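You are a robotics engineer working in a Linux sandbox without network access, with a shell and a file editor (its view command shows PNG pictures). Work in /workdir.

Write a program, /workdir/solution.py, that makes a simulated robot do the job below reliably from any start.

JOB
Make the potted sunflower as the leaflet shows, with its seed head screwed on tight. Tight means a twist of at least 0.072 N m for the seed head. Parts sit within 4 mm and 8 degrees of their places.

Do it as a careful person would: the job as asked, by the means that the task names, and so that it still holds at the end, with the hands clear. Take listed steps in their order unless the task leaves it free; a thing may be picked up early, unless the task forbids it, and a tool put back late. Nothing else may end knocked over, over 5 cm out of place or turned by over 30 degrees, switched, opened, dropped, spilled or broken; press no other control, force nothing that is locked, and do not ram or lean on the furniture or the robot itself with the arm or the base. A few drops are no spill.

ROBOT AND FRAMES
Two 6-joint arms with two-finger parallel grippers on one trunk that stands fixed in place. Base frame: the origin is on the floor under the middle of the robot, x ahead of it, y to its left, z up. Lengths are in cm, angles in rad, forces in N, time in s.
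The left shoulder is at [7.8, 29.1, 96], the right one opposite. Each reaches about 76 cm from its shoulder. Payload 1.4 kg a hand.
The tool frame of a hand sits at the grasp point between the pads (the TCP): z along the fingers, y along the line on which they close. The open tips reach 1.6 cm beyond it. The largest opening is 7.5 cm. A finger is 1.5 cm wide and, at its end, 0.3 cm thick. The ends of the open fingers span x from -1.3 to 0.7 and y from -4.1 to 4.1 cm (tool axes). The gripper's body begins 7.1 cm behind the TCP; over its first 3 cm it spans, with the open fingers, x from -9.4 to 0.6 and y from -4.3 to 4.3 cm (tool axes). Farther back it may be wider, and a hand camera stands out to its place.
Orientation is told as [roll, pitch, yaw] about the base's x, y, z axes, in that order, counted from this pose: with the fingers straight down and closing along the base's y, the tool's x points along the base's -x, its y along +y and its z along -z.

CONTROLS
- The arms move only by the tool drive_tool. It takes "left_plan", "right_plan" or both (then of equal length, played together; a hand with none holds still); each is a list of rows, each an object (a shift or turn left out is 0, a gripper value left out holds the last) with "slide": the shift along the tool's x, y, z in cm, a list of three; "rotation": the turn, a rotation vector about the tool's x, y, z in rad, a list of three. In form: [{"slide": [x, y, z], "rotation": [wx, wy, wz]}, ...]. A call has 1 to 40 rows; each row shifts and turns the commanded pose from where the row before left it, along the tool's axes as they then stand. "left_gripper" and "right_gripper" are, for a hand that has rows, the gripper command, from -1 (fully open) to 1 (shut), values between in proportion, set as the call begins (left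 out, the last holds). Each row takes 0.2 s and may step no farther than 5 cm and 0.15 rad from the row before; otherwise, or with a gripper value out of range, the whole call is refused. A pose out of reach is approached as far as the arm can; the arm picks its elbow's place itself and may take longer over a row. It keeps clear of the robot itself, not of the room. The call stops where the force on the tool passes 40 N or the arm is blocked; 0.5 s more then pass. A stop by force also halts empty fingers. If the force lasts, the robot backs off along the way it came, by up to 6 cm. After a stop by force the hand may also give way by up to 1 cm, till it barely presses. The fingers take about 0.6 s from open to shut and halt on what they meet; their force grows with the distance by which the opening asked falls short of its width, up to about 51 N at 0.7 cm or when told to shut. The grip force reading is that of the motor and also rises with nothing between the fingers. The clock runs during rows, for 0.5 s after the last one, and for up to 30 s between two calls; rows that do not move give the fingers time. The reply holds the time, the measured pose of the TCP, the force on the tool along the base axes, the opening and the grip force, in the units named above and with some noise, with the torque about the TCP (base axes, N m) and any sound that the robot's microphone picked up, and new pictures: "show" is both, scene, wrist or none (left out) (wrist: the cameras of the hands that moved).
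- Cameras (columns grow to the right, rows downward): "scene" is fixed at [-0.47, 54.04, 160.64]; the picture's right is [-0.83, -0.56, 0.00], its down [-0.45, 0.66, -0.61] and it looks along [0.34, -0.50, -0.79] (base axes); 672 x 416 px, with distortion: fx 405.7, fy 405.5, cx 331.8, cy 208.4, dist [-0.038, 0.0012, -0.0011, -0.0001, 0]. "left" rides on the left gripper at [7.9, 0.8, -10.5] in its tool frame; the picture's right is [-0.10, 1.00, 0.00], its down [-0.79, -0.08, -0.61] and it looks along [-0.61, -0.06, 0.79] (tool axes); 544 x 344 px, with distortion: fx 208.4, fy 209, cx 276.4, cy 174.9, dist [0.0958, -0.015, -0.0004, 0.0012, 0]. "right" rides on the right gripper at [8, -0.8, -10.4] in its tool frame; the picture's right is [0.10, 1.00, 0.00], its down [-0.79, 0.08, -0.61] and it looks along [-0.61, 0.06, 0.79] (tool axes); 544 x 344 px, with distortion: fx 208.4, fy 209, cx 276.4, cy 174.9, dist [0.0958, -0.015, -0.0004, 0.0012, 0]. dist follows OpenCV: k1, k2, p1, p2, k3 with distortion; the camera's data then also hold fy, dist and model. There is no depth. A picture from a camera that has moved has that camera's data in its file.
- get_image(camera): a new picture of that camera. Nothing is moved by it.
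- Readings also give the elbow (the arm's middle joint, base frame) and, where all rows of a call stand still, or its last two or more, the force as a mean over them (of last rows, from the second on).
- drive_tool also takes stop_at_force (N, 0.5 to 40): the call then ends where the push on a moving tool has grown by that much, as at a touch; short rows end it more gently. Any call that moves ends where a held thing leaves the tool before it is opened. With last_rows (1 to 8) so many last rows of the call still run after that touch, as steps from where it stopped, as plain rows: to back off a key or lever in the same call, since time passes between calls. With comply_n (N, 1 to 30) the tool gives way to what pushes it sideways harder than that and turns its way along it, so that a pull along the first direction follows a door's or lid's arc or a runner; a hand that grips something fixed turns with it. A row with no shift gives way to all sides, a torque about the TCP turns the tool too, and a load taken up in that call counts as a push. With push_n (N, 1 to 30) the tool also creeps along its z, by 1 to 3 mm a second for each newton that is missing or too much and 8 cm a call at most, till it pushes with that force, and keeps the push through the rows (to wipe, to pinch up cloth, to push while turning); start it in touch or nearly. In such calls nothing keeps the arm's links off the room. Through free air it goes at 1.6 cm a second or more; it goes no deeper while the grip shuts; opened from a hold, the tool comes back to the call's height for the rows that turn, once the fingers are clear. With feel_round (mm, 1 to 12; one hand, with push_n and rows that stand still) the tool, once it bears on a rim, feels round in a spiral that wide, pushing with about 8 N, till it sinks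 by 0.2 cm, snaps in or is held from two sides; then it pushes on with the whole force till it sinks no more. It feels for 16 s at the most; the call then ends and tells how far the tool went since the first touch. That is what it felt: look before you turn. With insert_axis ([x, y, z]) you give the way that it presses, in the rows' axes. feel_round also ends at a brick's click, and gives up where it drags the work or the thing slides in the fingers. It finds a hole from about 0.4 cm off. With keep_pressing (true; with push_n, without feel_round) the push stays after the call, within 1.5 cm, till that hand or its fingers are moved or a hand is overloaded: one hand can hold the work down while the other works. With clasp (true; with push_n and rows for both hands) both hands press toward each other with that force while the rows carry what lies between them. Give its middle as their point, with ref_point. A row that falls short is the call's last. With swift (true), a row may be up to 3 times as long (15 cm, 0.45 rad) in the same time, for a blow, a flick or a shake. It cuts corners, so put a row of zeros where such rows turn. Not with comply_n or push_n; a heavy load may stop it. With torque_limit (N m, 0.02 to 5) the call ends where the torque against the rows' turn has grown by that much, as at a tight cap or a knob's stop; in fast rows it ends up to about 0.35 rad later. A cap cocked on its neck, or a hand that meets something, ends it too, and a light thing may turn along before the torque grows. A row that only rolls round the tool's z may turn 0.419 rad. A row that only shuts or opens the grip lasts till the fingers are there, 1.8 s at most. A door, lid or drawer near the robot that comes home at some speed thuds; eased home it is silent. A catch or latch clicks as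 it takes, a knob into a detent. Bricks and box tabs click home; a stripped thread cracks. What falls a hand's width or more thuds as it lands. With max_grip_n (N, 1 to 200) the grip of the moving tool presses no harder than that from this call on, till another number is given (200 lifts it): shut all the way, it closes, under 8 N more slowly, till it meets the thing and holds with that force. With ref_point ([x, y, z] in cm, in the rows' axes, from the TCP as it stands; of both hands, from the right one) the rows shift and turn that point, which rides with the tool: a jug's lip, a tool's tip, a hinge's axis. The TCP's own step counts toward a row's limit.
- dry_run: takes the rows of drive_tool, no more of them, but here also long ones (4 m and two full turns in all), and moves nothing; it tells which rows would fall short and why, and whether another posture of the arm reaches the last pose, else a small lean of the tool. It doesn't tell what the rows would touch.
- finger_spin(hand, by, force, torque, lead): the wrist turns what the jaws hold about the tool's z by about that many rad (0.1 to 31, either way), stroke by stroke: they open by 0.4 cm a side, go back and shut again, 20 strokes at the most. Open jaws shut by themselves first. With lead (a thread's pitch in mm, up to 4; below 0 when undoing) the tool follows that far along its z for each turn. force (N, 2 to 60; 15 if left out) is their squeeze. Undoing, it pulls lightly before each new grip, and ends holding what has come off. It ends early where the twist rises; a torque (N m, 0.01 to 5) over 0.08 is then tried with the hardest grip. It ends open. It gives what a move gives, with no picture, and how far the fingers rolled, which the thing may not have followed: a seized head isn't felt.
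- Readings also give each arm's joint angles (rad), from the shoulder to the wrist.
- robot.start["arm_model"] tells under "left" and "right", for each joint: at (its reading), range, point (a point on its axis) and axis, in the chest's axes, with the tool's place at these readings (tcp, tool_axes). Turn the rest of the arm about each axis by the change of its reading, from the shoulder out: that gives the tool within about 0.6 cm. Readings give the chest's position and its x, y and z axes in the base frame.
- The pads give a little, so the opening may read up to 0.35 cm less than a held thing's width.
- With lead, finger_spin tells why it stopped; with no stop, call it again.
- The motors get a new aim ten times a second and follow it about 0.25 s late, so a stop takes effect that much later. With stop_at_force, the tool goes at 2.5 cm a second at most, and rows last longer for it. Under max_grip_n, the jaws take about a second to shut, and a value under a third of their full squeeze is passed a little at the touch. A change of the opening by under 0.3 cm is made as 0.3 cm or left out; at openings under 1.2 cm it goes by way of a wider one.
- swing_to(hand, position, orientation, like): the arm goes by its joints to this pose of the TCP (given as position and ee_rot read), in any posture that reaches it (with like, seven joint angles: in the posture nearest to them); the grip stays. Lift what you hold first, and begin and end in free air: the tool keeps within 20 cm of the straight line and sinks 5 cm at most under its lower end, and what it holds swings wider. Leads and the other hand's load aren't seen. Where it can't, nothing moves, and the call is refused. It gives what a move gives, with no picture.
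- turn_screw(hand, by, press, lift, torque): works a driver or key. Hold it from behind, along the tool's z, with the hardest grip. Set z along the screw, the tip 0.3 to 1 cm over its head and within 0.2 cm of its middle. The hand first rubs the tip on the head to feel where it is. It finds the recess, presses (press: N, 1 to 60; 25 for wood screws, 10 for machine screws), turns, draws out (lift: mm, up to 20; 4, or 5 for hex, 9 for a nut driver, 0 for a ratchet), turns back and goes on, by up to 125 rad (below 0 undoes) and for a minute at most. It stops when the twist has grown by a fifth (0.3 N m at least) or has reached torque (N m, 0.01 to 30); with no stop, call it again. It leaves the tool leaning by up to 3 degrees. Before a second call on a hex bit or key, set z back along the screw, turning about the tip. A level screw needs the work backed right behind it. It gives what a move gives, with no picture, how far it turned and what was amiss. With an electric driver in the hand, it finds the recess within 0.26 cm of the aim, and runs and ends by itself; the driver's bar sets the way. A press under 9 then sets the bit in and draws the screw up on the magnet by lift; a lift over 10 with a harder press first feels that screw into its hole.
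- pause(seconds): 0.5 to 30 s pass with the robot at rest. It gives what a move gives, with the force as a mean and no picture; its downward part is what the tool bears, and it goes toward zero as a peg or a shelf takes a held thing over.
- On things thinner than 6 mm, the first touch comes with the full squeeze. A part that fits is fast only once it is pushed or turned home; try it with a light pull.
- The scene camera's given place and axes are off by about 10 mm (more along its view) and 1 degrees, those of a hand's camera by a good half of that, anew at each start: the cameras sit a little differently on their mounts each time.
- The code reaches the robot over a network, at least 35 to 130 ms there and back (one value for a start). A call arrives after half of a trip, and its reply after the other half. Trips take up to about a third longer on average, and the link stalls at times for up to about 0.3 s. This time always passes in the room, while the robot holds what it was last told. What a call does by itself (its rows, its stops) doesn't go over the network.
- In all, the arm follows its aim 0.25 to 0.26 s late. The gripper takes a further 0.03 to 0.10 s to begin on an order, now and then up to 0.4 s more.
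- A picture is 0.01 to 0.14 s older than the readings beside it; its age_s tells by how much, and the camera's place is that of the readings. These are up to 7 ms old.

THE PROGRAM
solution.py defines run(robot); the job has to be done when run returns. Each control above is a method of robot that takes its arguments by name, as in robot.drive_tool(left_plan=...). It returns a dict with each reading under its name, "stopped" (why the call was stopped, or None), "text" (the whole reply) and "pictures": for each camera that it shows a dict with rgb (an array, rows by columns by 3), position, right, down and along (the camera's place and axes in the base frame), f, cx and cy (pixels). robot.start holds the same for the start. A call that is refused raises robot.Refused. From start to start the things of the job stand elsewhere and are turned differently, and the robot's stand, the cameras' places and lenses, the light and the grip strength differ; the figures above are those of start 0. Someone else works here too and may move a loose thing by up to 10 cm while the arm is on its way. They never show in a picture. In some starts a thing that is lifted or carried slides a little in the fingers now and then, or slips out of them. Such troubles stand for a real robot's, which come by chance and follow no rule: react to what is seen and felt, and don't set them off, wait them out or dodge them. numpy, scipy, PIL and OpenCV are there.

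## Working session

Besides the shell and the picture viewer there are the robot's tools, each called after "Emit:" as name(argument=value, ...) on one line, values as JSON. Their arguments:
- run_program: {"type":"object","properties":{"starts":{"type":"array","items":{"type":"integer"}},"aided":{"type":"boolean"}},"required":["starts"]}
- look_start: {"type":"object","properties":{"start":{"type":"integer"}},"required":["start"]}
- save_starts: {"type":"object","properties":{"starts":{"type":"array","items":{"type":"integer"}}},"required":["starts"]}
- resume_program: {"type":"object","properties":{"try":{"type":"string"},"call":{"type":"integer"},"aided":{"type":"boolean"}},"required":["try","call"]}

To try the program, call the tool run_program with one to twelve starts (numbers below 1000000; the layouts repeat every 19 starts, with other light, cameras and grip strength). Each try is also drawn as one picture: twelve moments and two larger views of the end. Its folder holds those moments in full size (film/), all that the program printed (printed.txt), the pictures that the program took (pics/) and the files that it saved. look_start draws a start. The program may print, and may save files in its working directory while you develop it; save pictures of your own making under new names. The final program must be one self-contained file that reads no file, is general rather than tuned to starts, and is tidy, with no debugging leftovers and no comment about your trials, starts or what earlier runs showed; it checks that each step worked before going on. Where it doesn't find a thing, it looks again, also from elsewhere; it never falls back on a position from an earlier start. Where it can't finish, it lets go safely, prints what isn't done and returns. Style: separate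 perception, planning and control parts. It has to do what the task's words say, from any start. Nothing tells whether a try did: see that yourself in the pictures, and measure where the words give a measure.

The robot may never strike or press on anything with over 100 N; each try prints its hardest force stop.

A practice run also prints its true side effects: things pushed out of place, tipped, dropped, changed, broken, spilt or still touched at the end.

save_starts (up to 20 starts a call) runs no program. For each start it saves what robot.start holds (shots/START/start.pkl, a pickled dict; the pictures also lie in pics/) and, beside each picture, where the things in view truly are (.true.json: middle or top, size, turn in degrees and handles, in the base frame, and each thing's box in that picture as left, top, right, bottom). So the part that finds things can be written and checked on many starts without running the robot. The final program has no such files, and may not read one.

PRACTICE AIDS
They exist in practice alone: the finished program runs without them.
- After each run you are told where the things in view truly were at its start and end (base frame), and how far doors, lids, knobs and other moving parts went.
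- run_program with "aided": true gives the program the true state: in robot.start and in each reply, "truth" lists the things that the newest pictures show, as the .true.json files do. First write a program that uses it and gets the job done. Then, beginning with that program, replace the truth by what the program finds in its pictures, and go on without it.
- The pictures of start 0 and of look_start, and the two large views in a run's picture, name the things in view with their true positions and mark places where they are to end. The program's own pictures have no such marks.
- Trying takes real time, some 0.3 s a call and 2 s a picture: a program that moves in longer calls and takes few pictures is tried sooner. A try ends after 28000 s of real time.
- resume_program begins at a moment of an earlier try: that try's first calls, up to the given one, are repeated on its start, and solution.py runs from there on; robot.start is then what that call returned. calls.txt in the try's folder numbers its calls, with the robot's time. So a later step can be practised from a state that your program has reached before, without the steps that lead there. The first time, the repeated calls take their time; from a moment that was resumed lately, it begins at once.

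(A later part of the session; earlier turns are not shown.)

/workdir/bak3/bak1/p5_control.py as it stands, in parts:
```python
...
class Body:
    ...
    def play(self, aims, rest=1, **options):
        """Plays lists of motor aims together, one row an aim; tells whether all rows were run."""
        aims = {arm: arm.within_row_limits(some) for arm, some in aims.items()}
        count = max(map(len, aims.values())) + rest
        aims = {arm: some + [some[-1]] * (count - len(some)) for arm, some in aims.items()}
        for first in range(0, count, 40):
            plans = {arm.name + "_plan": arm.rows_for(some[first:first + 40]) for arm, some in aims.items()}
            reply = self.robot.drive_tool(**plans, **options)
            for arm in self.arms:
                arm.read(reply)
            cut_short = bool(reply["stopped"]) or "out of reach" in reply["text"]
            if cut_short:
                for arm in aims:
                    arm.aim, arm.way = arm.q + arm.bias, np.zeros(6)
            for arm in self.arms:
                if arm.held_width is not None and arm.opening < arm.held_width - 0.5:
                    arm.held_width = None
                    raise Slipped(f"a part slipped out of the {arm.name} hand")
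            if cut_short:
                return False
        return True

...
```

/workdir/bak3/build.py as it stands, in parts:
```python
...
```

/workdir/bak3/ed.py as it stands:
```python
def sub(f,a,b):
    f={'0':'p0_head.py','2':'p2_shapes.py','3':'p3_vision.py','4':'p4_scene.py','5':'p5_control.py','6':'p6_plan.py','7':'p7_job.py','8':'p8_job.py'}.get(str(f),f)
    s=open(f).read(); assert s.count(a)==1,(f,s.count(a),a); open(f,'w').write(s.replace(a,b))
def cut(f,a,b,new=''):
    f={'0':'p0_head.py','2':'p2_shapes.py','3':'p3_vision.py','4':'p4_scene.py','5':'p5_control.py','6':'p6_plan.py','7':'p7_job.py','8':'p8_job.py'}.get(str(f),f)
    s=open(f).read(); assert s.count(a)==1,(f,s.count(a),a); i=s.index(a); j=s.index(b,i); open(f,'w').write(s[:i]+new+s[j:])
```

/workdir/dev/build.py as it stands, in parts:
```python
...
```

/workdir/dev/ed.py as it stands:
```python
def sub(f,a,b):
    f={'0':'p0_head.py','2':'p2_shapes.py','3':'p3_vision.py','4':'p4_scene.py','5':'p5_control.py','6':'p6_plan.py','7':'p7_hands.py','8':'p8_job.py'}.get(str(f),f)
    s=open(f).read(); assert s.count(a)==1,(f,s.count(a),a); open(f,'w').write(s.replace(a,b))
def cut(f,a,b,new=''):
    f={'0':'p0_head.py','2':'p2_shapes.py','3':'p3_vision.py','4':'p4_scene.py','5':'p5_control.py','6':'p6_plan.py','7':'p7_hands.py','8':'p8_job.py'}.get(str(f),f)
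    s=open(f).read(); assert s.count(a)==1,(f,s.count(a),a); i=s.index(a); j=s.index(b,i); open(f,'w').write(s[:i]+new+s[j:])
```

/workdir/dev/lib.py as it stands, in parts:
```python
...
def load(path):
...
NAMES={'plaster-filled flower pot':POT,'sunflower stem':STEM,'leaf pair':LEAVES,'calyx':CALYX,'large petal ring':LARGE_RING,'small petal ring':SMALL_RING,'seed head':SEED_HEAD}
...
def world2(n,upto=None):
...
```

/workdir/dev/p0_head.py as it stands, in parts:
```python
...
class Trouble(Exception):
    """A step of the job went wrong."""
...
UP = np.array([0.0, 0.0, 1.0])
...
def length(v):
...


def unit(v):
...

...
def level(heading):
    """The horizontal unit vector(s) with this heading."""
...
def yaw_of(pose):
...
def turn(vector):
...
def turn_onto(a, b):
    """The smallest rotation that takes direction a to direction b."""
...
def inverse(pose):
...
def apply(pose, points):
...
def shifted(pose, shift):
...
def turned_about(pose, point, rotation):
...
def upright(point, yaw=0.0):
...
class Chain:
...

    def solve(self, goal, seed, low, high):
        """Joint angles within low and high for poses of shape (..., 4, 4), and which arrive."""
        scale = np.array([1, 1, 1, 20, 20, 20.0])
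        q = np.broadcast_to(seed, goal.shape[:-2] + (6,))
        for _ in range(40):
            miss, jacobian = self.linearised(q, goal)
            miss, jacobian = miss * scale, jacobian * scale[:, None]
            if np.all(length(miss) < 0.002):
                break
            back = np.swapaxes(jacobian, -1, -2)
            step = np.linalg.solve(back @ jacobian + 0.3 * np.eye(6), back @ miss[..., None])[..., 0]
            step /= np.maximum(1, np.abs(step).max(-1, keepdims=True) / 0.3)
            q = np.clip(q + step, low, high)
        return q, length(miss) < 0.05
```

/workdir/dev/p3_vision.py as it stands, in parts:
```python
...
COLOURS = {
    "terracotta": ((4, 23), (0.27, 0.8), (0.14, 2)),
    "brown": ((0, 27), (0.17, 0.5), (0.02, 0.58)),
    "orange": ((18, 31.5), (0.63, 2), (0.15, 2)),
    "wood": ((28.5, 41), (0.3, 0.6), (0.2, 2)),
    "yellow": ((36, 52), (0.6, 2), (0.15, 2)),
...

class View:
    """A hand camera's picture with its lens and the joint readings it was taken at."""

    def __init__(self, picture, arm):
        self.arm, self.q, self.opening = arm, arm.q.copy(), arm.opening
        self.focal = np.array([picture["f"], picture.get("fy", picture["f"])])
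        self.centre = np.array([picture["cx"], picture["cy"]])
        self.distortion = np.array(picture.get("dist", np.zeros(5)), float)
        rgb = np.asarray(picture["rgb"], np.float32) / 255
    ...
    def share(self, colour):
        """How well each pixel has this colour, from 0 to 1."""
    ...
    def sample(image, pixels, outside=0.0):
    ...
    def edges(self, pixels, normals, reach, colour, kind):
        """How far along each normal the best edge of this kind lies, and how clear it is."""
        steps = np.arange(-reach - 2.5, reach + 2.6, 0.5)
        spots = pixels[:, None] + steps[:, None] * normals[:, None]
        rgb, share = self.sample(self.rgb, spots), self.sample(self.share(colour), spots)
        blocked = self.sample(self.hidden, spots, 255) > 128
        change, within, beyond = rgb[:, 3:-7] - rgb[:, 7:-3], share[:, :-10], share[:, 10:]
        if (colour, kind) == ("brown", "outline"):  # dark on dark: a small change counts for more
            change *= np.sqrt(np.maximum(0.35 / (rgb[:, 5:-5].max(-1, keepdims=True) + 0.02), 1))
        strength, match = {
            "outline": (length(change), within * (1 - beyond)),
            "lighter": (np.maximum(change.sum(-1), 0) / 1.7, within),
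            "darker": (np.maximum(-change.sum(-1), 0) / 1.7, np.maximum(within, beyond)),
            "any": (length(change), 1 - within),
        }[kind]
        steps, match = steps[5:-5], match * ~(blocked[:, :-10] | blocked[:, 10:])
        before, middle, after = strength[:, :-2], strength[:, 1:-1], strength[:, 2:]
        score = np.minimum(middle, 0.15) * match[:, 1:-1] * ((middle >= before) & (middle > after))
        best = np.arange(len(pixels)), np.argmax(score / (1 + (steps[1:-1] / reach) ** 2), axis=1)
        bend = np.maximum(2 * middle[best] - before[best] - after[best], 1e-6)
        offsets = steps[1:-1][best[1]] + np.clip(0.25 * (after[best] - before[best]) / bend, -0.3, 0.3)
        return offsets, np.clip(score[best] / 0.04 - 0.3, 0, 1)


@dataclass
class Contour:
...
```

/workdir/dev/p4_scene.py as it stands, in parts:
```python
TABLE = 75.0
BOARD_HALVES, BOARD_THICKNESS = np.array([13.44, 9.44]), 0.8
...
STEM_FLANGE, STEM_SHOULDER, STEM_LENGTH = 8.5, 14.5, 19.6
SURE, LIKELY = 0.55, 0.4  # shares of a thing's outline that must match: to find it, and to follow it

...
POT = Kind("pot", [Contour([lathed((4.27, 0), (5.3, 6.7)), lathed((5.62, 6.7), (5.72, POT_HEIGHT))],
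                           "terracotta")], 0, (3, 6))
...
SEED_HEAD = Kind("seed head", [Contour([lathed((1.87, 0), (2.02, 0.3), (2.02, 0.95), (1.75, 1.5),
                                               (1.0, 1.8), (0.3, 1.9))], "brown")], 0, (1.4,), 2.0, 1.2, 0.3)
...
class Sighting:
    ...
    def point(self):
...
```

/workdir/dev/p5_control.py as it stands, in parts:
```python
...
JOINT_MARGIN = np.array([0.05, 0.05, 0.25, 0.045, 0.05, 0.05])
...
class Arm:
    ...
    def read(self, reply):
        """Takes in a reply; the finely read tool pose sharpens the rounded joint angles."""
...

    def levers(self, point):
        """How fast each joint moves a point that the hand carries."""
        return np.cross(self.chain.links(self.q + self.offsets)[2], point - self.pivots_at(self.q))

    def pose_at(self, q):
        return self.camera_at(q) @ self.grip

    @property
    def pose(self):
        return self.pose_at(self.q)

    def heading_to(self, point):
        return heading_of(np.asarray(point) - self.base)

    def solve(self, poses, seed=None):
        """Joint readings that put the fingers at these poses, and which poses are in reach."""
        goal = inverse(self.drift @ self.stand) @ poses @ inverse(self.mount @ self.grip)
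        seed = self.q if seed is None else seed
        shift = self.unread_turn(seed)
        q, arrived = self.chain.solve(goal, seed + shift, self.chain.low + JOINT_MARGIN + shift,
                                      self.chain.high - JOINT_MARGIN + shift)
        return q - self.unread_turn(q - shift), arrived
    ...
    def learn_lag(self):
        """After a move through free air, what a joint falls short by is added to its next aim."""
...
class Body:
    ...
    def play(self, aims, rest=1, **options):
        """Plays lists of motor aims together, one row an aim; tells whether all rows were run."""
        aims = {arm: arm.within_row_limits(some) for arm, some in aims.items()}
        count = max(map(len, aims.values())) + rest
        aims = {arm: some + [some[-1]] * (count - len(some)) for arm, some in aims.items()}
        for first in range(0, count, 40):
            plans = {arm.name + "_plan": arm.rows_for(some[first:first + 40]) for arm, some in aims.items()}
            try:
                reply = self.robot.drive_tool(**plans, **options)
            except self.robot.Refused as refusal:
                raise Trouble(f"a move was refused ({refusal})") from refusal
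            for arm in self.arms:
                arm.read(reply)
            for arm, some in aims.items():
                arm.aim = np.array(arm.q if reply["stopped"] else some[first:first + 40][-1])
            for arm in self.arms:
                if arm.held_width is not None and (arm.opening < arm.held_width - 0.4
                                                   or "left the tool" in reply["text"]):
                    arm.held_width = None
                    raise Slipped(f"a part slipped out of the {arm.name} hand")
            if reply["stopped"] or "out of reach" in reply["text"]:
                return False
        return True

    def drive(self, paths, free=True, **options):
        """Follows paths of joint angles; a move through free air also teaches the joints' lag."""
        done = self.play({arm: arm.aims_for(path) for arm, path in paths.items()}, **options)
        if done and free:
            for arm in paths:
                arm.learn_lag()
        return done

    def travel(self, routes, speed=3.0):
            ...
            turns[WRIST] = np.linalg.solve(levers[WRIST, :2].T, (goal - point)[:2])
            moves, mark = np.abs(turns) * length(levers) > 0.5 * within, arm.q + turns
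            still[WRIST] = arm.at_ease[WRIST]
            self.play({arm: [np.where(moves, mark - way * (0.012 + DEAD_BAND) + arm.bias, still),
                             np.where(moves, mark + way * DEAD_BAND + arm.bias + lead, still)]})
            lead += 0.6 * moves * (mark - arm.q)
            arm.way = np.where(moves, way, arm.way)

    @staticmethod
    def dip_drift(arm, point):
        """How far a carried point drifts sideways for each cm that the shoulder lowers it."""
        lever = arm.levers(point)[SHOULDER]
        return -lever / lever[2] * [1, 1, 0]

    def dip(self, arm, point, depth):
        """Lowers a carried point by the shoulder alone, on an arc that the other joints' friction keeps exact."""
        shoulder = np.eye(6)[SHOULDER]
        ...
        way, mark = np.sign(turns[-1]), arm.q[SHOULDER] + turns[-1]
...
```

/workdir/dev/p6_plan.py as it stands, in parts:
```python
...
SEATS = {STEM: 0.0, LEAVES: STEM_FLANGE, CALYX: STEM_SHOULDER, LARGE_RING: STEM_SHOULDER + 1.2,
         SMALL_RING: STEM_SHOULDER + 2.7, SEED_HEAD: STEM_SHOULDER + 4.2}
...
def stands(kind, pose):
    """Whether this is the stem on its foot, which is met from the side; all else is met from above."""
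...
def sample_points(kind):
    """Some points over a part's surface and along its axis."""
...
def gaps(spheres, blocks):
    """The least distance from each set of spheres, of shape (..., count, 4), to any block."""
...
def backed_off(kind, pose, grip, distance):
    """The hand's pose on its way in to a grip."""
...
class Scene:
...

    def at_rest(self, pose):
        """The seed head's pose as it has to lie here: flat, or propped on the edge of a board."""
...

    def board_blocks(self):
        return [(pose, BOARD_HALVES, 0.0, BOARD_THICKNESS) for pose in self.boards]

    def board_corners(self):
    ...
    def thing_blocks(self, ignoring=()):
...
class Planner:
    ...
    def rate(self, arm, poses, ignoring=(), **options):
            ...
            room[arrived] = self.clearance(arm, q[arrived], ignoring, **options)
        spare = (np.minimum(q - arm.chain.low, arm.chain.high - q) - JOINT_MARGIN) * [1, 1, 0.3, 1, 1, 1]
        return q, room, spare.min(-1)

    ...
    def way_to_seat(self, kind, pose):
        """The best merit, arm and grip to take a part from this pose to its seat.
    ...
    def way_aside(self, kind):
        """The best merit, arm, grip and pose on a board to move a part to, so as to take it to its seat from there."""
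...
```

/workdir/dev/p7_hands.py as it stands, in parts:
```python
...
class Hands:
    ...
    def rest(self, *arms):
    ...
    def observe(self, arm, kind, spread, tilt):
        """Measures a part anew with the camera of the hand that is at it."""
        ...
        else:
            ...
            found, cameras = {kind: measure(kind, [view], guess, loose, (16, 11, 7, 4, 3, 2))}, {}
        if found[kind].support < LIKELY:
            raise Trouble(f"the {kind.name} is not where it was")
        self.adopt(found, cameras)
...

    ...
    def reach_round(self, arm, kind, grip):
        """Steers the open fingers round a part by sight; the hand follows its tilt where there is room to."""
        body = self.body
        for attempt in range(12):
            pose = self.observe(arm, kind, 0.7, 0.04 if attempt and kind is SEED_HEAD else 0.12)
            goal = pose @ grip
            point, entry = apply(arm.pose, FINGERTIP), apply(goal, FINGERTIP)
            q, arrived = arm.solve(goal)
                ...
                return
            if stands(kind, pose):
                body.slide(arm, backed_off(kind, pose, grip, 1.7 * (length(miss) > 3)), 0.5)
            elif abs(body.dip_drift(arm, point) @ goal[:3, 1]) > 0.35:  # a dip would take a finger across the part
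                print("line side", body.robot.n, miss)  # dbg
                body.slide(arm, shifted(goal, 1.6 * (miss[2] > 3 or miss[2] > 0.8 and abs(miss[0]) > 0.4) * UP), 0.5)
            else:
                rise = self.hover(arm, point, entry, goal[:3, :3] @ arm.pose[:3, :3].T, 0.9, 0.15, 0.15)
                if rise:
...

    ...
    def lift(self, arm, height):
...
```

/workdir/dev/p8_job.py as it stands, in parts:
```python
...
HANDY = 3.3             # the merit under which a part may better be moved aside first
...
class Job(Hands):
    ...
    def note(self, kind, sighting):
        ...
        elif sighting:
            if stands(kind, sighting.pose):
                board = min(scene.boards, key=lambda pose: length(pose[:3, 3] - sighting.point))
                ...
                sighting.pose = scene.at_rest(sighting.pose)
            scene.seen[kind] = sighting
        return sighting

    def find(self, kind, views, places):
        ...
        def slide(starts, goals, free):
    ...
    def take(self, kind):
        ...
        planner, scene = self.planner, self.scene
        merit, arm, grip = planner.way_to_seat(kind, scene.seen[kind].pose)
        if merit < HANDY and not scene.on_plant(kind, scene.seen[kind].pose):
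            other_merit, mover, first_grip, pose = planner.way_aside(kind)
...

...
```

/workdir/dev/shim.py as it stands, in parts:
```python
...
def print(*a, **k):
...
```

```bash
cd /workdir/dev; cat > /tmp/va.py <<'EOF'
COLOURS['brown']=((0,27),(0.13,0.55),(0.02,0.58))
EOF
cat > /tmp/vb.py <<'EOF'
import inspect
src=open('/workdir/dev/p3_vision.py').read()
src=src.replace('''            change *= np.sqrt(''','''            within = np.maximum(within, self.sample(self.share(colour), spots[:, :-10] - 3 * normals[:, None]))
            change *= np.sqrt(''')
i=src.index('class View'); j=src.index('@dataclass'); exec(src[i:j])
EOF
cat /tmp/va.py /tmp/vb.py > /tmp/vc.py
export OMP_NUM_THREADS=1 OPENBLAS_NUM_THREADS=1; (python3 /tmp/hd.py /tmp/va.py > /tmp/o1 &  python3 /tmp/hd.py /tmp/vb.py > /tmp/o2; wait); python3 /tmp/hd.py /tmp/vc.py > /tmp/o3; cat /tmp/o1 /tmp/o2 /tmp/o3; python3 - <<'EOF'
import pickle,numpy as np
np.set_printoptions(precision=2,suppress=True,linewidth=170)
R=[pickle.load(open('/tmp/hd_%s.pkl'%k,'rb')) for k in ('-','va.py','vb.py','vc.py')]
for k in R[0]:
    A=[np.array(r[k]) for r in R]
    for i in range(len(A[0])):
        if min(a[i,4] for a in A)<0.58: print(k,A[0][i,5:],*[a[i,[2,3,4]] for a in A])
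EOF
```

```text
loose 85 mean [-0.18  0.13 -0.25  0.51  0.78] sd [0.33 0.3  0.25 3.55 0.15] sup<.55 8 <.45 3 far 2
held 60 mean [-0.02 -0.02  0.02 -0.51  0.77] sd [0.05 0.06 0.06 2.3  0.07] sup<.55 0 <.45 0 far 0
on 26 mean [-0.04 -0.    0.05  1.85  0.79] sd [0.11 0.05 0.04 1.83 0.13] sup<.55 1 <.45 1 far 0
loose 85 mean [-0.22  0.12 -0.23  0.53  0.8 ] sd [0.33 0.31 0.25 3.63 0.14] sup<.55 5 <.45 4 far 2
held 60 mean [-0.02 -0.02  0.02 -0.45  0.78] sd [0.05 0.06 0.05 2.22 0.06] sup<.55 0 <.45 0 far 0
on 26 mean [-0.04 -0.01  0.04  2.12  0.81] sd [0.11 0.05 0.05 1.86 0.13] sup<.55 1 <.45 1 far 0
loose 85 mean [-0.22  0.13 -0.23  0.47  0.78] sd [0.32 0.31 0.24 3.69 0.15] sup<.55 9 <.45 4 far 2
held 60 mean [-0.02 -0.02  0.03 -0.39  0.79] sd [0.05 0.06 0.05 2.15 0.06] sup<.55 0 <.45 0 far 0
on 26 mean [-0.04 -0.01  0.05  1.92  0.8 ] sd [0.11 0.05 0.04 1.87 0.12] sup<.55 1 <.45 1 far 0
loose [ 28.   8. 370.] [-0.32 23.81  0.  ] [-0.32 23.81  0.  ] [-0.32 23.81  0.  ] [-0.32 23.81  0.  ]
loose [ 29.  31. 403.] [-0.6   5.74  0.51] [-0.48  6.46  0.57] [-0.36  7.06  0.64] [-0.37  6.95  0.6 ]
loose [ 29.  31. 431.] [-0.3   6.44  0.52] [-0.29  6.37  0.57] [-0.22  6.39  0.68] [-0.22  6.74  0.64]
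loose [ 29.   5. 311.] [ -0.02 -13.06   0.52] [ -0.01 -13.1    0.52] [  0.03 -13.14   0.59] [ -0.01 -13.28   0.62]
loose [ 29.   7. 350.] [-0.22 -0.17  0.66] [-0.25  0.    0.57] [-0.23 -0.21  0.66] [-0.24 -0.07  0.59]
loose [ 29.   7. 352.] [-0.26 -0.44  0.61] [-0.28 -0.51  0.56] [-0.25 -0.41  0.62] [-0.28 -0.5   0.58]
loose [ 29.   7. 356.] [-0.15 -0.35  0.62] [-0.16 -0.42  0.59] [-0.16 -0.35  0.61] [-0.17 -0.47  0.55]
loose [ 30.   7. 262.] [-0.08 -0.72  0.65] [-0.14 -0.92  0.57] [-0.08 -0.68  0.64] [-0.09 -0.73  0.54]
loose [ 30.   7. 264.] [-0.09 -0.41  0.6 ] [-0.08 -0.63  0.54] [-0.08 -0.29  0.61] [-0.09 -0.57  0.54]
loose [ 31.  44. 555.] [-0.06  0.    0.  ] [-0.06  0.    0.  ] [-0.06  0.    0.  ] [-0.06  0.    0.  ]
loose [ 31.  44. 605.] [-0.27  0.65  0.58] [-0.26  0.79  0.64] [-0.27  2.59  0.56] [-0.26  2.11  0.61]
loose [ 31.  47. 275.] [-0.09  0.59  0.55] [-0.09  0.63  0.55] [-0.09  0.53  0.57] [-0.05  0.46  0.55]
loose [ 31.  47. 277.] [0.04 1.66 0.44] [-0.02  1.16  0.43] [0.23 1.75 0.39] [0.12 1.3  0.37]
loose [ 31.  47. 279.] [0.02 2.4  0.41] [-0.    0.78  0.49] [0.46 2.32 0.39] [0.25 2.4  0.34]
loose [ 31.  47. 281.] [0.01 2.38 0.45] [0.01 1.83 0.49] [0.01 1.82 0.52] [0.02 1.51 0.5 ]
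held [ 31.  49. 289.] [-0.19  1.1   0.54] [-0.07 -2.58  0.64] [ 0.02 -1.29  0.79] [ 0.03 -0.99  0.82]
held [ 31.  49. 292.] [-0.17 -8.31  0.5 ] [-0.1  -7.57  0.56] [-0.12 -8.02  0.57] [-0.09 -7.34  0.61]
held [ 31.  49. 297.] [-0.18 -9.02  0.5 ] [-0.15 -8.93  0.64] [-0.16 -8.4   0.66] [-0.1  -7.61  0.67]
held [ 31.  49. 301.] [-0.12 -8.73  0.57] [-0.11 -8.45  0.61] [-0.05 -7.08  0.65] [-0.03 -6.81  0.63]
on [ 31.  49. 342.] [0.13 0.49 0.25] [0.08 3.93 0.23] [0.09 4.23 0.26] [0.14 1.01 0.3 ]
```

```bash
cd /workdir/dev; cat > /tmp/e1.py <<'EOF'
import sys; sys.path.insert(0,'/workdir/dev')
from ed import *
sub(0,'''            back = np.swapaxes(jacobian, -1, -2)
            step = np.linalg.solve(back @ jacobian + 0.3 * np.eye(6), back @ miss[..., None])[..., 0]
            step /= np.maximum(1, np.abs(step).max(-1, keepdims=True) / 0.3)
            q = np.clip(q + step, low, high)
''','''            pull = np.sum(jacobian * miss[..., None], -2)
            free = np.where(pull > 0, q < self.upper_ends(q, high), q > low)
            jacobian = jacobian * free[..., None, :]
            step = np.linalg.solve(np.swapaxes(jacobian, -1, -2) @ jacobian + 0.3 * np.eye(6),
                                   (pull * free)[..., None])[..., 0]
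            q = q + step / np.maximum(1, np.abs(step).max(-1, keepdims=True) / 0.3)
            q = np.clip(q, low, self.upper_ends(q, high))
''')
sub(0,'''    def solve(self, goal, seed, low, high):''','''    @staticmethod
    def upper_ends(q, high):
        """The wrist bends less far down when it is also bent well to a side."""
        return high - 0.9 * np.maximum(np.abs(q[..., 4:5] - np.pi / 2) - 0.4, 0) * np.eye(6)[3]

    def solve(self, goal, seed, low, high):''')
sub(6,'''spare = (np.minimum(q - arm.chain.low, arm.chain.high - q) - JOINT_MARGIN) * [1, 1, 0.3, 1, 1, 1]
        return q, room, spare.min(-1)''','''spare = np.minimum(q - arm.chain.low, arm.chain.upper_ends(q, arm.chain.high) - q) - JOINT_MARGIN
        return q, room, np.min(spare * [1, 1, 0.3, 1, 1, 1], -1)''')
sub(5,'''            for arm, some in aims.items():
                arm.aim = np.array(arm.q if reply["stopped"] else some[first:first + 40][-1])
''','''            cut_short = reply["stopped"] or "out of reach" in reply["text"]
            for arm, some in aims.items():
                arm.aim = np.array(arm.q if cut_short else some[first:first + 40][-1])
''')
sub(5,'''            if reply["stopped"] or "out of reach" in reply["text"]:
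                return False''','''            if cut_short:
                return False''')
sub(5,'''        if done and free:
            for arm in paths:
                arm.learn_lag()
''','''        for arm in paths:
            if done and free and not arm.bears:
                arm.learn_lag()
''')
sub(5,'''    @property
    def at_ease(self):''','''    @property
    def bears(self):
        """Whether the hand presses down on something."""
        return self.force[2] > 5

    @property
    def at_ease(self):''')
sub(3,'''        if (colour, kind) == ("brown", "outline"):  # dark on dark: a small change counts for more
''','''        if (colour, kind) == ("brown", "outline"):  # the seed head is dark on dark, and its rim is greyish
            within = np.maximum(within, self.sample(self.share(colour), spots[:, :-10] - 3 * normals[:, None]))
''')
sub(4,'''SURE, LIKELY = 0.55, 0.4  # shares of a thing's outline that must match: to find it, and to follow it''',
'''# shares of a thing's outline that must match: to find it, to follow it, and to follow it from close by
SURE, LIKELY, FAINT = 0.55, 0.4, 0.3''')
sub(7,'''        if found[kind].support < LIKELY:
            raise Trouble(f"the {kind.name} is not where it was")''','''        if found[kind].support < FAINT:
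            raise Trouble(f"the {kind.name} is not where it was")''')
sub(7,'''        body = self.body
        for attempt in range(12):
            pose = self.observe(arm, kind, 0.7, 0.04 if attempt and kind is SEED_HEAD else 0.12)
            goal = pose @ grip
''','''        body, higher = self.body, 0.0
        for attempt in range(14):
            pose = self.observe(arm, kind, 0.7, 0.04 if attempt and kind is SEED_HEAD else 0.12)
            goal = shifted(pose @ grip, higher * UP)
''')
sub(7,'''            if stands(kind, pose):
                body.slide(arm, backed_off(kind, pose, grip, 1.7 * (length(miss) > 3)), 0.5)
''','''            if stands(kind, pose):
                body.slide(arm, backed_off(kind, pose, grip, 1.7 * (length(miss) > 3)), 0.5)
            elif arm.bears:  # a fingertip has landed: on the part, or on the bench, which it then keeps off
                print("line bears", body.robot.n, miss, arm.force)  # dbg
                higher = min(higher + np.clip(miss[2], 0.05, 0.3) * (miss[2] < 0.7), 0.4)
                self.lift(arm, 1.2)
''')
cut(6,'    def at_rest(self, pose):','    def board_blocks','''    def past_boards(self, points, inset=0.0):
        """For each point, the level shift that leads to it from the nearest board; 0 over a board."""
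        halves, shifts = BOARD_HALVES - inset, []
        for board in self.boards:
            places = apply(inverse(board), points)[:, :2]
            shifts.append((places - np.clip(places, -halves, halves)) @ board[:3, :2].T)
        return np.array(shifts)[np.argmin(length(np.array(shifts)), 0), np.arange(len(points))]

    def settle(self, kind):
        """Corrects a loose part's pose by how things rest.

        The stem stands square in its holder, the seed head lies flat or propped on a board's edge,
        and nothing is sunk into a board or the table.
        """
        seen = self.seen[kind]
        if stands(kind, seen.pose):
            board = min(self.boards, key=lambda pose: length(pose[:3, 3] - seen.point))
            seen.pose = upright(seen.point, yaw_of(board))
            return
        if kind is SEED_HEAD:
            middle = apply(seen.pose, [kind.height * 0.8 * UP])
            beyond = self.past_boards(middle)[0]
            tilt = np.arcsin(BOARD_THICKNESS / (1.55 + length(beyond))) * (0.15 < length(beyond) < 2.1)
            seen.pose = turned_about(seen.pose, middle[0],
                                     turn(np.cross(UP, unit(beyond)) * tilt) @ turn_onto(seen.axis, UP))
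        points = apply(seen.pose, np.vstack(kind.pieces))
        ground = TABLE + BOARD_THICKNESS * (length(self.past_boards(points, 0.4)) == 0)
        seen.pose = shifted(seen.pose, np.clip(np.max(ground - points[:, 2]), 0, 0.8) * UP)

''')
cut(8,'''            if stands(kind, sighting.pose):''','''        return sighting
''','''            scene.seen[kind] = sighting
            scene.settle(kind)
''')
sub(8,'''                merit, arm, grip = planner.way_to_seat(kind, scene.seen[kind].pose)
        if arm is None''','''                scene.settle(kind)
                merit, arm, grip = planner.way_to_seat(kind, scene.seen[kind].pose)
        if arm is None''')
EOF
python3 /tmp/e1.py && python3 build.py; cat /tmp/t10.py
```

```text
2186 lines
exec(open('/workdir/dev/lib.py').read())
import sys
for n in map(int,sys.argv[1:]):
    b,sc,pl=world(n); T=truth(n); t0=time.time()
    for name,k in NAMES.items():
        if k in (POT,STEM): continue
        s=sc.seen[k]; tilt=np.radians(T[name].get('tilt',0))
        if tilt>0.03:
            mid=np.array(T[name]['centre']); places=[apply(inverse(bd),mid)[:2] for bd in sc.boards]
            be=min((bd[:3,:2]@(p-np.clip(p,-BOARD_HALVES+0.3,BOARD_HALVES-0.3)) for bd,p in zip(sc.boards,places)),key=length)
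            R=turn(np.cross(UP,unit(be))*tilt)@s.pose[:3,:3]; s.pose=frame(R,mid-R[:,2]*T[name]['size'][2]/2)
    sc.fixtures.append((sc.seen[STEM].pose, (1.1, 1.1), 0.0, 2.7))
    out=[]
    for k in SEATS:
        if not (sc.built and pl.reach_to(sc.seen[POT].point)<51):
            pull,_=pl.pull()
            if length(pull)>1.5:
                for x in (POT,*sc.built): sc.seen[x].pose=shifted(sc.seen[x].pose,pull)
        m,a,g=pl.way_to_seat(k,sc.seen[k].pose); o='%s %s%.1f %.1f'%(k.name[:2],a.name[0] if a else '-',hpr(g)[1] if a else 0,m)
        if m<HANDY:
            m2,a2,g2,p=pl.way_aside(k); o+=' [%s%.1f %.1f %s]'%(a2.name[0] if a2 else '-',hpr(g2)[1] if a2 else 0,m2,p[:2,3].round() if a2 else '')
        out.append(o)
        sc.seen[k]=Sighting(sc.mate(k)@upright(SEATS[k]*UP,1.57*(k is LEAVES)),np.eye(6)); sc.built.append(k)
    sw=max(len(pl.sweep(a,shifted(grip_frame(SEED_HEAD,0.,p),-0.3*UP),sc.seen[SEED_HEAD].point)) for a in b.arms for p in (.5,.6))
    print(n,sc.seen[POT].point[:2].round(),' | '.join(out),'sweep',sw,'%.0fs'%(time.time()-t0),flush=True)
```

```bash
cd /workdir/dev; export OMP_NUM_THREADS=1 OPENBLAS_NUM_THREADS=1; (python3 /tmp/t10.py 0 1 2 3 4 5 6 7 8 9 > /tmp/o1 & python3 /tmp/t10.py 10 11 12 13 14 15 16 17 18 > /tmp/o2; wait); cat /tmp/o1 /tmp/o2
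```

```text
0 [39.  2.] st r0.8 5.5 | le r0.5 6.0 | ca l0.5 6.4 | la l0.5 5.7 | sm r0.5 6.3 | se l0.5 5.7 sweep 19 4s
1 [42.  4.] st r0.8 5.6 | le r0.6 4.7 | ca l0.5 5.2 | la l0.5 6.4 | sm r0.7 5.8 | se l0.5 5.3 sweep 19 4s
2 [34. -6.] st r0.8 4.7 | le r0.5 4.8 | ca l0.5 6.0 | la l0.5 5.5 | sm r0.5 6.2 | se l0.8 5.2 sweep 19 4s
3 [40.  0.] st r0.8 5.5 | le r0.5 5.9 | ca l0.5 6.3 | la l0.5 5.6 | sm r0.5 6.3 | se l0.5 5.8 sweep 19 5s
4 [38.  4.] st r0.8 5.1 | le r0.8 2.7 [r0.3 2.5 [ 29. -10.]] | ca l0.5 6.1 | la l0.5 6.0 | sm r0.5 5.6 | se -0.0 -inf [l0.5 2.1 [35. 35.]] sweep 19 14s
5 [39. -2.] st r0.8 5.0 | le r0.5 5.1 | ca r0.5 5.0 | la l0.5 5.7 | sm l0.8 3.7 | se l0.6 5.4 sweep 19 4s
6 [42. -0.] st r0.8 5.1 | le r0.7 4.7 | ca l0.6 5.4 | la l0.6 5.1 | sm r0.7 5.3 | se l0.7 5.2 sweep 19 5s
7 [42. -0.] st r0.8 5.6 | le r0.5 5.7 | ca l0.6 5.5 | la l0.6 6.2 | sm r0.6 6.2 | se l0.8 5.3 sweep 19 4s
8 [34. -6.] st r0.8 4.6 | le r0.5 6.3 | ca l0.5 6.2 | la l0.5 2.8 [l0.5 2.7 [35. 26.]] | sm r0.5 6.2 | se r0.5 6.3 sweep 19 8s
9 [39.  4.] st r0.8 5.4 | le r0.6 6.2 | ca l0.5 6.3 | la l0.5 5.8 | sm r0.5 6.0 | se l0.5 5.9 sweep 19 4s
10 [39. -3.] st r0.8 5.6 | le r0.5 6.4 | ca l0.5 6.1 | la l0.5 5.8 | sm r0.5 6.2 | se l0.5 6.1 sweep 19 4s
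11 [34. -8.] st r0.8 4.6 | le r0.5 3.7 | ca l0.6 6.0 | la l0.6 4.7 | sm r0.4 5.3 | se l0.5 6.0 sweep 19 4s
12 [40.  1.] st r0.8 5.4 | le r0.5 4.6 | ca l0.5 4.5 | la l0.5 6.2 | sm r0.5 6.3 | se r0.8 3.3 [l0.7 2.3 [39. 24.]] sweep 19 11s
13 [39. 10.] st r0.8 5.3 | le r0.7 5.0 | ca l0.4 4.7 | la l0.5 6.2 | sm r0.7 5.6 | se l0.5 5.8 sweep 19 5s
14 [45.  0.] st r0.8 5.6 | le r0.6 6.0 | ca l0.6 5.9 | la l0.6 5.8 | sm r0.6 5.7 | se l0.6 5.6 sweep 19 5s
15 [34. -6.] st r0.8 4.8 | le r0.5 5.4 | ca l0.5 6.2 | la l0.5 5.7 | sm r0.5 6.4 | se l0.5 6.1 sweep 19 4s
16 [37. -4.] st r0.8 5.2 | le r0.5 6.0 | ca l0.5 5.8 | la l0.5 5.6 | sm r0.5 5.9 | se l0.5 4.9 sweep 19 5s
17 [42.  0.] st r0.8 5.6 | le r0.5 5.8 | ca l0.5 5.0 | la l0.6 6.2 | sm r0.6 6.2 | se l0.5 6.2 sweep 19 4s
18 [41. -0.] st r0.8 5.2 | le r0.5 5.4 | ca r0.5 5.7 | la l0.5 5.8 | sm r0.5 6.3 | se l0.5 5.3 sweep 19 4s
```

```bash
cd /workdir/dev; cat > /tmp/t1.py <<'EOF'
exec(open('/workdir/dev/lib.py').read())
# what was moved by someone else, from the truth logs
for d in sorted(glob.glob('/workdir/runs/0[123]*/log.pkl')):
    try: M=pickle.load(open(d,'rb'))
    except Exception: continue
    if not isinstance(M,dict) or 'views' not in M or 'start' not in M: continue
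    last={}; out=[]
    for v in M['views']:
        for k,t in v.get('truth',{}).items():
            if k in NAMES:
                if k in last and last[k]['call']!=t['call']:
                    a,b=np.array(last[k]['centre']),np.array(t['centre'])
                    if length(a-b)>2 and b[2]<(86 if 'stem' in k else 80) and a[2]<(86 if 'stem' in k else 80): out.append((k[-8:],v['n'],a.tolist(),b.tolist(),t['tilt']))
                last[k]=t
    out=[o for o in out if 'pot' not in o[0] or o[1]<27]
    if out: print(d.split('/')[-2],out)
EOF
python3 /tmp/t1.py | cut -c1-260
```

```text
012_start7 [('ower pot', 24, [61.1, 2.6, 79.4], [59.2, 1.8, 79.4], 0)]
013_start0 [('ower pot', 24, [53.8, 5.6, 79.4], [39.6, 1.3, 79.4], 0)]
013_start7 [('ower pot', 24, [61.1, 2.6, 79.4], [45.9, 0.9, 79.4], 0)]
014_start0 [('ower pot', 24, [53.8, 5.6, 79.4], [36.6, 1.7, 79.4], 0)]
016_start0 [('ower pot', 24, [53.8, 5.6, 79.4], [40.5, 1.8, 79.4], 0)]
016_start7 [('ower pot', 24, [61.1, 2.6, 79.4], [45.1, -0.6, 79.4], 0)]
017_start0 [('ower pot', 24, [53.8, 5.6, 79.4], [40.2, 1.8, 79.4], 0)]
017_start1 [('ower pot', 24, [55.5, 7.5, 79.4], [43.9, 4.3, 79.4], 0)]
017_start2 [('ower pot', 24, [42.7, -10.3, 79.4], [40.5, -7.8, 79.4], 0)]
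019_start0 [('ower pot', 24, [53.8, 5.6, 79.4], [40.1, 1.2, 79.9], 79)]
019_start1 [('ower pot', 24, [55.5, 7.5, 79.4], [43.8, 4.3, 79.4], 0)]
019_start2 [('ower pot', 24, [42.7, -10.3, 79.4], [38.1, -10.1, 79.4], 0)]
019_start5 [('ower pot', 24, [43.0, -4.0, 79.4], [39.7, -2.4, 79.4], 0)]
024_start0 [('ower pot', 26, [53.8, 5.6, 79.4], [39.0, 1.6, 79.4], 0), ('calyx', 127, [46.3, 27.9, 76.4], [44.6, 26.8, 76.4], 1), ('calyx', 132, [44.6, 26.8, 76.4], [40.4, 24.1, 76.4], 0)]
024_start2 [('ower pot', 26, [42.7, -10.3, 79.4], [33.8, -6.4, 79.4], 0)]
024_start3 [('ower pot', 26, [50.0, -3.7, 79.4], [40.1, -0.6, 79.4], 0), ('eaf pair', 85, [38.6, -22.7, 76.9], [43.5, -26.8, 76.9], 0)]
024_start5 [('ower pot', 26, [43.0, -4.0, 79.4], [38.8, -2.1, 79.4], 0), ('wer stem', 45, [38.1, -39.8, 85.6], [30.6, -14.5, 76.2], 95)]
024_start6 [('ower pot', 26, [47.5, 1.5, 79.4], [44.4, 1.6, 79.4], 0)]
025_start3 [('tal ring', 253, [52.9, -28.2, 76.6], [49.1, -29.6, 76.7], 0), ('tal ring', 257, [49.1, -29.6, 76.7], [45.2, -31.1, 76.6], 0)]
026_start2 [('eed head', 307, [27.8, 3.5, 76.5], [42.9, 29.9, 76.4], 13)]
028_start8 [('eed head', 370, [26.4, 14.8, 76.7], [35.4, 18.1, 76.7], 0)]
029_start20 [('eaf pair', 110, [39.2, -27.2, 76.7], [32.2, -28.3, 1.1], 0)]
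029_start31 [('eed head', 535, [27.5, 20.0, 76.7], [29.1, -13.0, 76.5], 17)]
029_start7 [('eed head', 371, [38.9, 11.3, 76.6], [40.5, 22.0, 0.9], 0)]
030_start20 [('ower pot', 25, [55.5, 7.5, 79.4], [49.4, 9.0, 79.4], 0)]
030_start4 [('eaf pair', 155, [22.4, -10.5, 76.1], [31.2, -9.9, 76.9], 0), ('eed head', 399, [24.1, 35.8, 76.5], [34.2, 41.1, 76.7], 0)]
031_start38 [('calyx', 181, [46.3, 27.9, 76.4], [39.9, 23.3, 76.4], 0)]
031_start41 [('eaf pair', 91, [38.6, -22.7, 76.9], [43.7, -29.1, 76.9], 0)]
031_start44 [('eed head', 555, [32.4, 2.9, 75.9], [29.3, -3.8, 75.9], 0)]
```

```bash
cd /workdir/dev; cat > /tmp/mc.py <<'EOF'
exec(open('/workdir/dev/lib.py').read())
import sys
rng=np.random.default_rng(int(sys.argv[1])); t0=time.time(); N=0
while time.time()-t0<float(sys.argv[2]):
    n=int(rng.integers(19)); k=list(SEATS)[rng.integers(1,6)]
    b,sc,pl=world2(n,k); s=sc.seen[k]; on=s.point[2]>75.3
    front=np.sort(sc.board_corners()[...,0])[:,:2].mean()
    for tries in range(200):
        p=s.point+rng.uniform(4,10)*level(rng.uniform(0,6.28))
        d=length(sc.past_boards(p[None]))[0]; din=length(sc.past_boards(p[None],1.5))[0]
        if on and din>0 or not on and (d<2.2 or p[0]<front+1): continue
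        P=upright([*p[:2],75.8 if on else 75],yaw_of(s.pose)); pts=apply(P,sample_points(k))
        if gaps(np.c_[pts,0*pts[:,0]],sc.thing_blocks([k]))>0.3: break
    else: continue
    s.pose=shifted(P,[0,0,rng.uniform(-0.5,0.1)]); sc.settle(k); N+=1
    m,a,g=pl.way_to_seat(k,s.pose)
    if m<HANDY:
        m2,a2,g2,q=pl.way_aside(k)
        print('FAIL' if a is None and a2 is None else 'aside',n,k.name,s.point.round(1),round(yaw_of(s.pose),2),'pot',sc.seen[POT].point[:2].round(),round(m,1),round(m2,1),flush=True)
print('done',N)
EOF
export OMP_NUM_THREADS=1 OPENBLAS_NUM_THREADS=1; nohup nice python3 /tmp/mc.py 1 1200 > /tmp/mc1.txt 2>&1 &
```

```text
(no output)
```

Emit:
run_program(starts=[38,49,47,51,52,54], aided=true)

```text
start 38: the program ran to its end; ended at 969 s after 610 calls; force stops 0; side effects: none; picture: runs/032_start38/film.png
truly, at the start (base frame, cm): plaster-filled flower pot middle [53.8, 5.6, 79.4], turned 78.0 degrees; sunflower stem middle [49.2, -27.7, 85.6], turned -81.0 degrees; leaf pair middle [41.5, -31.4, 76.9], turned -75.0 degrees; calyx middle [46.3, 27.9, 76.4], turned -73.0 degrees; large petal ring middle [33.9, 37.7, 76.6], turned 8.0 degrees; small petal ring middle [42.6, -14.9, 76.6], turned 26.0 degrees; seed head middle [33.6, 19.9, 76.7], turned 76.0 degrees; petal board middle [40.9, 30.8, 75.7], turned -92.0 degrees; stem board middle [43.3, -19.5, 76.7], turned -81.0 degrees; glue gun plug middle [30.8, -50.0, 60.0], turned -90.0 degrees
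truly, at the end (base frame, cm): plaster-filled flower pot middle [45.3, -0.9, 79.4], turned 86.0 degrees; sunflower stem middle [45.3, -0.9, 90.4], turned -7.0 degrees; leaf pair middle [45.3, -0.8, 90.2], turned -46.0 degrees; calyx middle [45.3, -0.9, 95.7], turned 38.0 degrees; large petal ring middle [45.3, -0.9, 97.1], turned 68.0 degrees; small petal ring middle [45.2, -0.8, 98.6], turned 24.0 degrees; seed head middle [45.3, -0.9, 100.2], turned 90.0 degrees; petal board middle [41.1, 30.8, 75.7], turned -91.0 degrees; stem board middle [43.3, -19.5, 76.7], turned -81.0 degrees
Mishap: the fingers could not be brought round the seed head.
END ['step 8 done: call 610 clock [968.5] cpu 0'] ['tight 12 [0.15 0.26] 0.04 0.05068668894404382']

start 49: the program ran to its end; ended at 753 s after 455 calls; force stops 0; side effects: none; picture: runs/032_start49/film.png
truly, at the start (base frame, cm): plaster-filled flower pot middle [45.6, -9.8, 79.4], turned -93.0 degrees; sunflower stem middle [35.0, -47.5, 85.6], turned -93.0 degrees; leaf pair middle [23.5, -44.5, 76.9], turned -178.0 degrees; calyx middle [37.1, 2.5, 76.4], turned 42.0 degrees; large petal ring middle [27.2, 22.6, 76.6], turned -75.0 degrees; small petal ring middle [31.2, -34.2, 76.6], turned 73.0 degrees; seed head middle [40.6, 19.8, 76.7], turned 57.0 degrees; petal board middle [33.2, 14.2, 75.7], turned -87.0 degrees; stem board middle [31.0, -38.2, 76.7], turned -93.0 degrees; sunflower leaflet middle [63.9, -9.8, 87.0], turned -84.0 degrees; green floral tape roll middle [51.0, 29.5, 75.6], turned -90.0 degrees
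truly, at the end (base frame, cm): plaster-filled flower pot middle [34.7, -7.7, 79.4], turned -105.0 degrees; sunflower stem middle [34.7, -7.7, 90.4], turned -107.0 degrees; leaf pair middle [34.7, -7.7, 90.2], turned -48.0 degrees; calyx middle [34.7, -7.8, 95.7], turned 62.0 degrees; large petal ring middle [34.7, -7.8, 97.1], turned -52.0 degrees; small petal ring middle [34.8, -7.8, 98.6], turned 165.0 degrees; seed head middle [34.7, -7.7, 100.2], turned -17.0 degrees; stem board middle [31.0, -38.2, 76.7], turned -93.0 degrees; petal board middle [33.2, 14.2, 75.7], turned -87.0 degrees; spare glue stick middle [47.5, 42.0, 75.3], turned -86.0 degrees; green floral tape roll middle [51.0, 29.5, 75.6], turned -90.0 degrees; pliers middle [54.8, 39.8, 75.8], turned -80.0 degrees
END ['step 8 done: call 455 clock [753.0] cpu 0'] ['tight 10 [0.1  0.24] 0.03 -0.09772050283495659']

start 47: the program ran to its end; ended at 793 s after 499 calls; force stops 0; side effects: none; picture: runs/032_start47/film.png
truly, at the start (base frame, cm): plaster-filled flower pot middle [49.3, 4.6, 79.4], turned 92.0 degrees; sunflower stem middle [48.5, -28.8, 85.6], turned -102.0 degrees; leaf pair middle [47.8, -22.5, 76.9], turned -18.0 degrees; calyx middle [50.5, 24.5, 76.4], turned -179.0 degrees; large petal ring middle [35.7, 34.7, 76.6], turned 161.0 degrees; small petal ring middle [40.0, -10.5, 76.6], turned 129.0 degrees; seed head middle [39.0, 16.2, 75.9], turned 145.0 degrees; petal board middle [43.7, 32.1, 75.7], turned -95.0 degrees; stem board middle [45.9, -19.1, 76.7], turned -102.0 degrees; green floral tape roll middle [61.0, 44.5, 75.6], turned -90.0 degrees
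truly, at the end (base frame, cm): plaster-filled flower pot middle [39.6, 3.5, 79.4], turned 96.0 degrees; sunflower stem middle [39.6, 3.5, 90.4], turned -88.0 degrees; leaf pair middle [39.7, 3.5, 90.2], turned 14.0 degrees; large petal ring middle [39.6, 3.6, 97.1], turned 114.0 degrees; small petal ring middle [39.6, 3.6, 98.6], turned 173.0 degrees; seed head middle [39.6, 3.5, 100.2], turned 85.0 degrees; petal board middle [43.7, 32.1, 75.7], turned -95.0 degrees; stem board middle [45.9, -19.1, 76.7], turned -102.0 degrees
END ['step 8 done: call 499 clock [793.4] cpu 0'] ['tight 10 [0.02 0.07 0.17 0.21] 0.02 0.040261347377342105']

start 51: the program ran to its end; ended at 793 s after 500 calls; force stops 0; side effects: none; picture: runs/032_start51/film.png
truly, at the start (base frame, cm): plaster-filled flower pot middle [54.0, 11.6, 79.4], turned 51.0 degrees; sunflower stem middle [51.4, -20.6, 85.6], turned -90.0 degrees; leaf pair middle [40.4, -24.7, 76.9], turned -171.0 degrees; calyx middle [33.8, 25.6, 76.1], turned 148.0 degrees; large petal ring middle [36.7, 50.3, 76.6], turned 122.0 degrees; small petal ring middle [52.2, -10.7, 76.6], turned -35.0 degrees; seed head middle [35.5, 37.6, 76.7], turned -160.0 degrees; stem board middle [46.9, -11.6, 76.7], turned -90.0 degrees; petal board middle [42.3, 39.0, 75.7], turned -81.0 degrees; glue gun plug middle [30.8, -45.0, 60.0], turned -90.0 degrees; tan rubber band middle [70.1, -40.1, 75.1]; white stamen bunch middle [74.9, -37.7, 75.7], turned -90.0 degrees; green stem wire middle [73.9, -43.1, 75.1], turned -90.0 degrees; green floral tape roll middle [61.0, 49.5, 75.6], turned -90.0 degrees; glue gun cord middle [48.7, -53.6, 55.7]; spare glue stick middle [57.5, 62.0, 75.3], turned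 -86.0 degrees
truly, at the end (base frame, cm): plaster-filled flower pot middle [39.6, 8.9, 79.4], turned 43.0 degrees; sunflower stem middle [39.6, 9.0, 90.4], turned -47.0 degrees; leaf pair middle [39.5, 8.9, 90.2], turned -142.0 degrees; large petal ring middle [39.6, 9.0, 97.1], turned 42.0 degrees; small petal ring middle [39.5, 9.0, 98.6], turned 1.0 degrees; seed head middle [39.6, 9.0, 100.2], turned 120.0 degrees; petal board middle [42.4, 39.0, 75.7], turned -80.0 degrees; stem board middle [46.9, -11.6, 76.7], turned -90.0 degrees; glue gun plug middle [30.8, -45.0, 60.0], turned -90.0 degrees
END ['step 8 done: call 500 clock [793.4] cpu 0'] ['tight 10 [0.14 0.19] 0.03 0.0874813185182326']

start 52: the program ran to its end; ended at 762 s after 483 calls; force stops 0; side effects: none; picture: runs/032_start52/film.png
truly, at the start (base frame, cm): plaster-filled flower pot middle [53.8, 1.4, 79.4], turned 87.0 degrees; sunflower stem middle [51.8, -33.0, 85.6], turned -114.0 degrees; leaf pair middle [46.7, -16.1, 76.9], turned 61.0 degrees; calyx middle [54.8, 16.8, 76.4], turned 55.0 degrees; large petal ring middle [43.0, 38.5, 76.6], turned -118.0 degrees; small petal ring middle [57.2, -22.1, 76.6], turned -39.0 degrees; seed head middle [39.8, 19.8, 76.7], turned -142.0 degrees; petal board middle [48.8, 28.5, 75.7], turned -96.0 degrees; stem board middle [51.4, -23.0, 76.7], turned -114.0 degrees; glue gun plug middle [35.8, -55.0, 60.0], turned -90.0 degrees
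truly, at the end (base frame, cm): plaster-filled flower pot middle [45.2, 1.1, 79.4], turned 75.0 degrees; sunflower stem middle [45.2, 1.1, 90.4], turned -107.0 degrees; leaf pair middle [45.1, 1.1, 90.2], turned 60.0 degrees; calyx middle [45.2, 1.1, 95.7], turned -90.0 degrees; large petal ring middle [45.2, 1.1, 97.1], turned 85.0 degrees; small petal ring middle [45.1, 1.1, 98.6], turned 22.0 degrees; seed head middle [45.2, 1.1, 100.2], turned 145.0 degrees; petal board middle [48.8, 28.5, 75.7], turned -96.0 degrees; stem board middle [51.4, -23.0, 76.7], turned -114.0 degrees
END ['step 8 done: call 483 clock [761.7] cpu 0'] ['tight 12 [0.1  0.07 0.24] 0.04 -0.012373924590587393']

start 54: the program ran to its end; ended at 976 s after 598 calls; force stops 0; side effects: none; picture: runs/032_start54/film.png
truly, at the start (base frame, cm): plaster-filled flower pot middle [44.3, -3.9, 79.4], turned -163.0 degrees; sunflower stem middle [46.7, -36.8, 85.6], turned -84.0 degrees; leaf pair middle [38.9, -37.6, 76.9], turned 111.0 degrees; calyx middle [34.0, 11.6, 76.4], turned -174.0 degrees; large petal ring middle [34.7, 33.5, 76.6], turned -91.0 degrees; small petal ring middle [37.7, -21.4, 76.6], turned -177.0 degrees; seed head middle [27.5, 23.3, 76.7], turned 103.0 degrees; petal board middle [36.7, 19.7, 75.7], turned -85.0 degrees; stem board middle [41.3, -28.3, 76.7], turned -84.0 degrees; green floral tape roll middle [56.0, 34.5, 75.6], turned -90.0 degrees; glue gun plug middle [25.8, -60.0, 60.0], turned -90.0 degrees
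truly, at the end (base frame, cm): plaster-filled flower pot middle [37.5, -3.8, 79.4], turned -165.0 degrees; sunflower stem middle [37.5, -3.8, 90.4], turned -77.0 degrees; leaf pair middle [37.5, -3.8, 90.2], turned 147.0 degrees; calyx middle [37.4, -3.7, 95.7], turned 146.0 degrees; large petal ring middle [37.5, -3.8, 97.1], turned -162.0 degrees; small petal ring middle [37.5, -3.8, 98.6], turned -145.0 degrees; seed head middle [37.5, -3.8, 100.2], turned 94.0 degrees; stem board middle [41.3, -28.3, 76.7], turned -84.0 degrees; petal board middle [36.7, 19.7, 75.7], turned -85.0 degrees; green floral tape roll middle [56.0, 34.5, 75.6], turned -90.0 degrees; spare glue stick middle [52.5, 47.0, 75.3], turned -86.0 degrees; pliers middle [59.8, 44.8, 75.8], turned -80.0 degrees
Mishap: the large petal ring could not be lined up.
Mishap: a pose is out of the left arm's reach.
END ['step 8 done: call 598 clock [976.1] cpu 0'] ['tight 10 [0.13 0.25] 0.05 0.030847522068416566']
```

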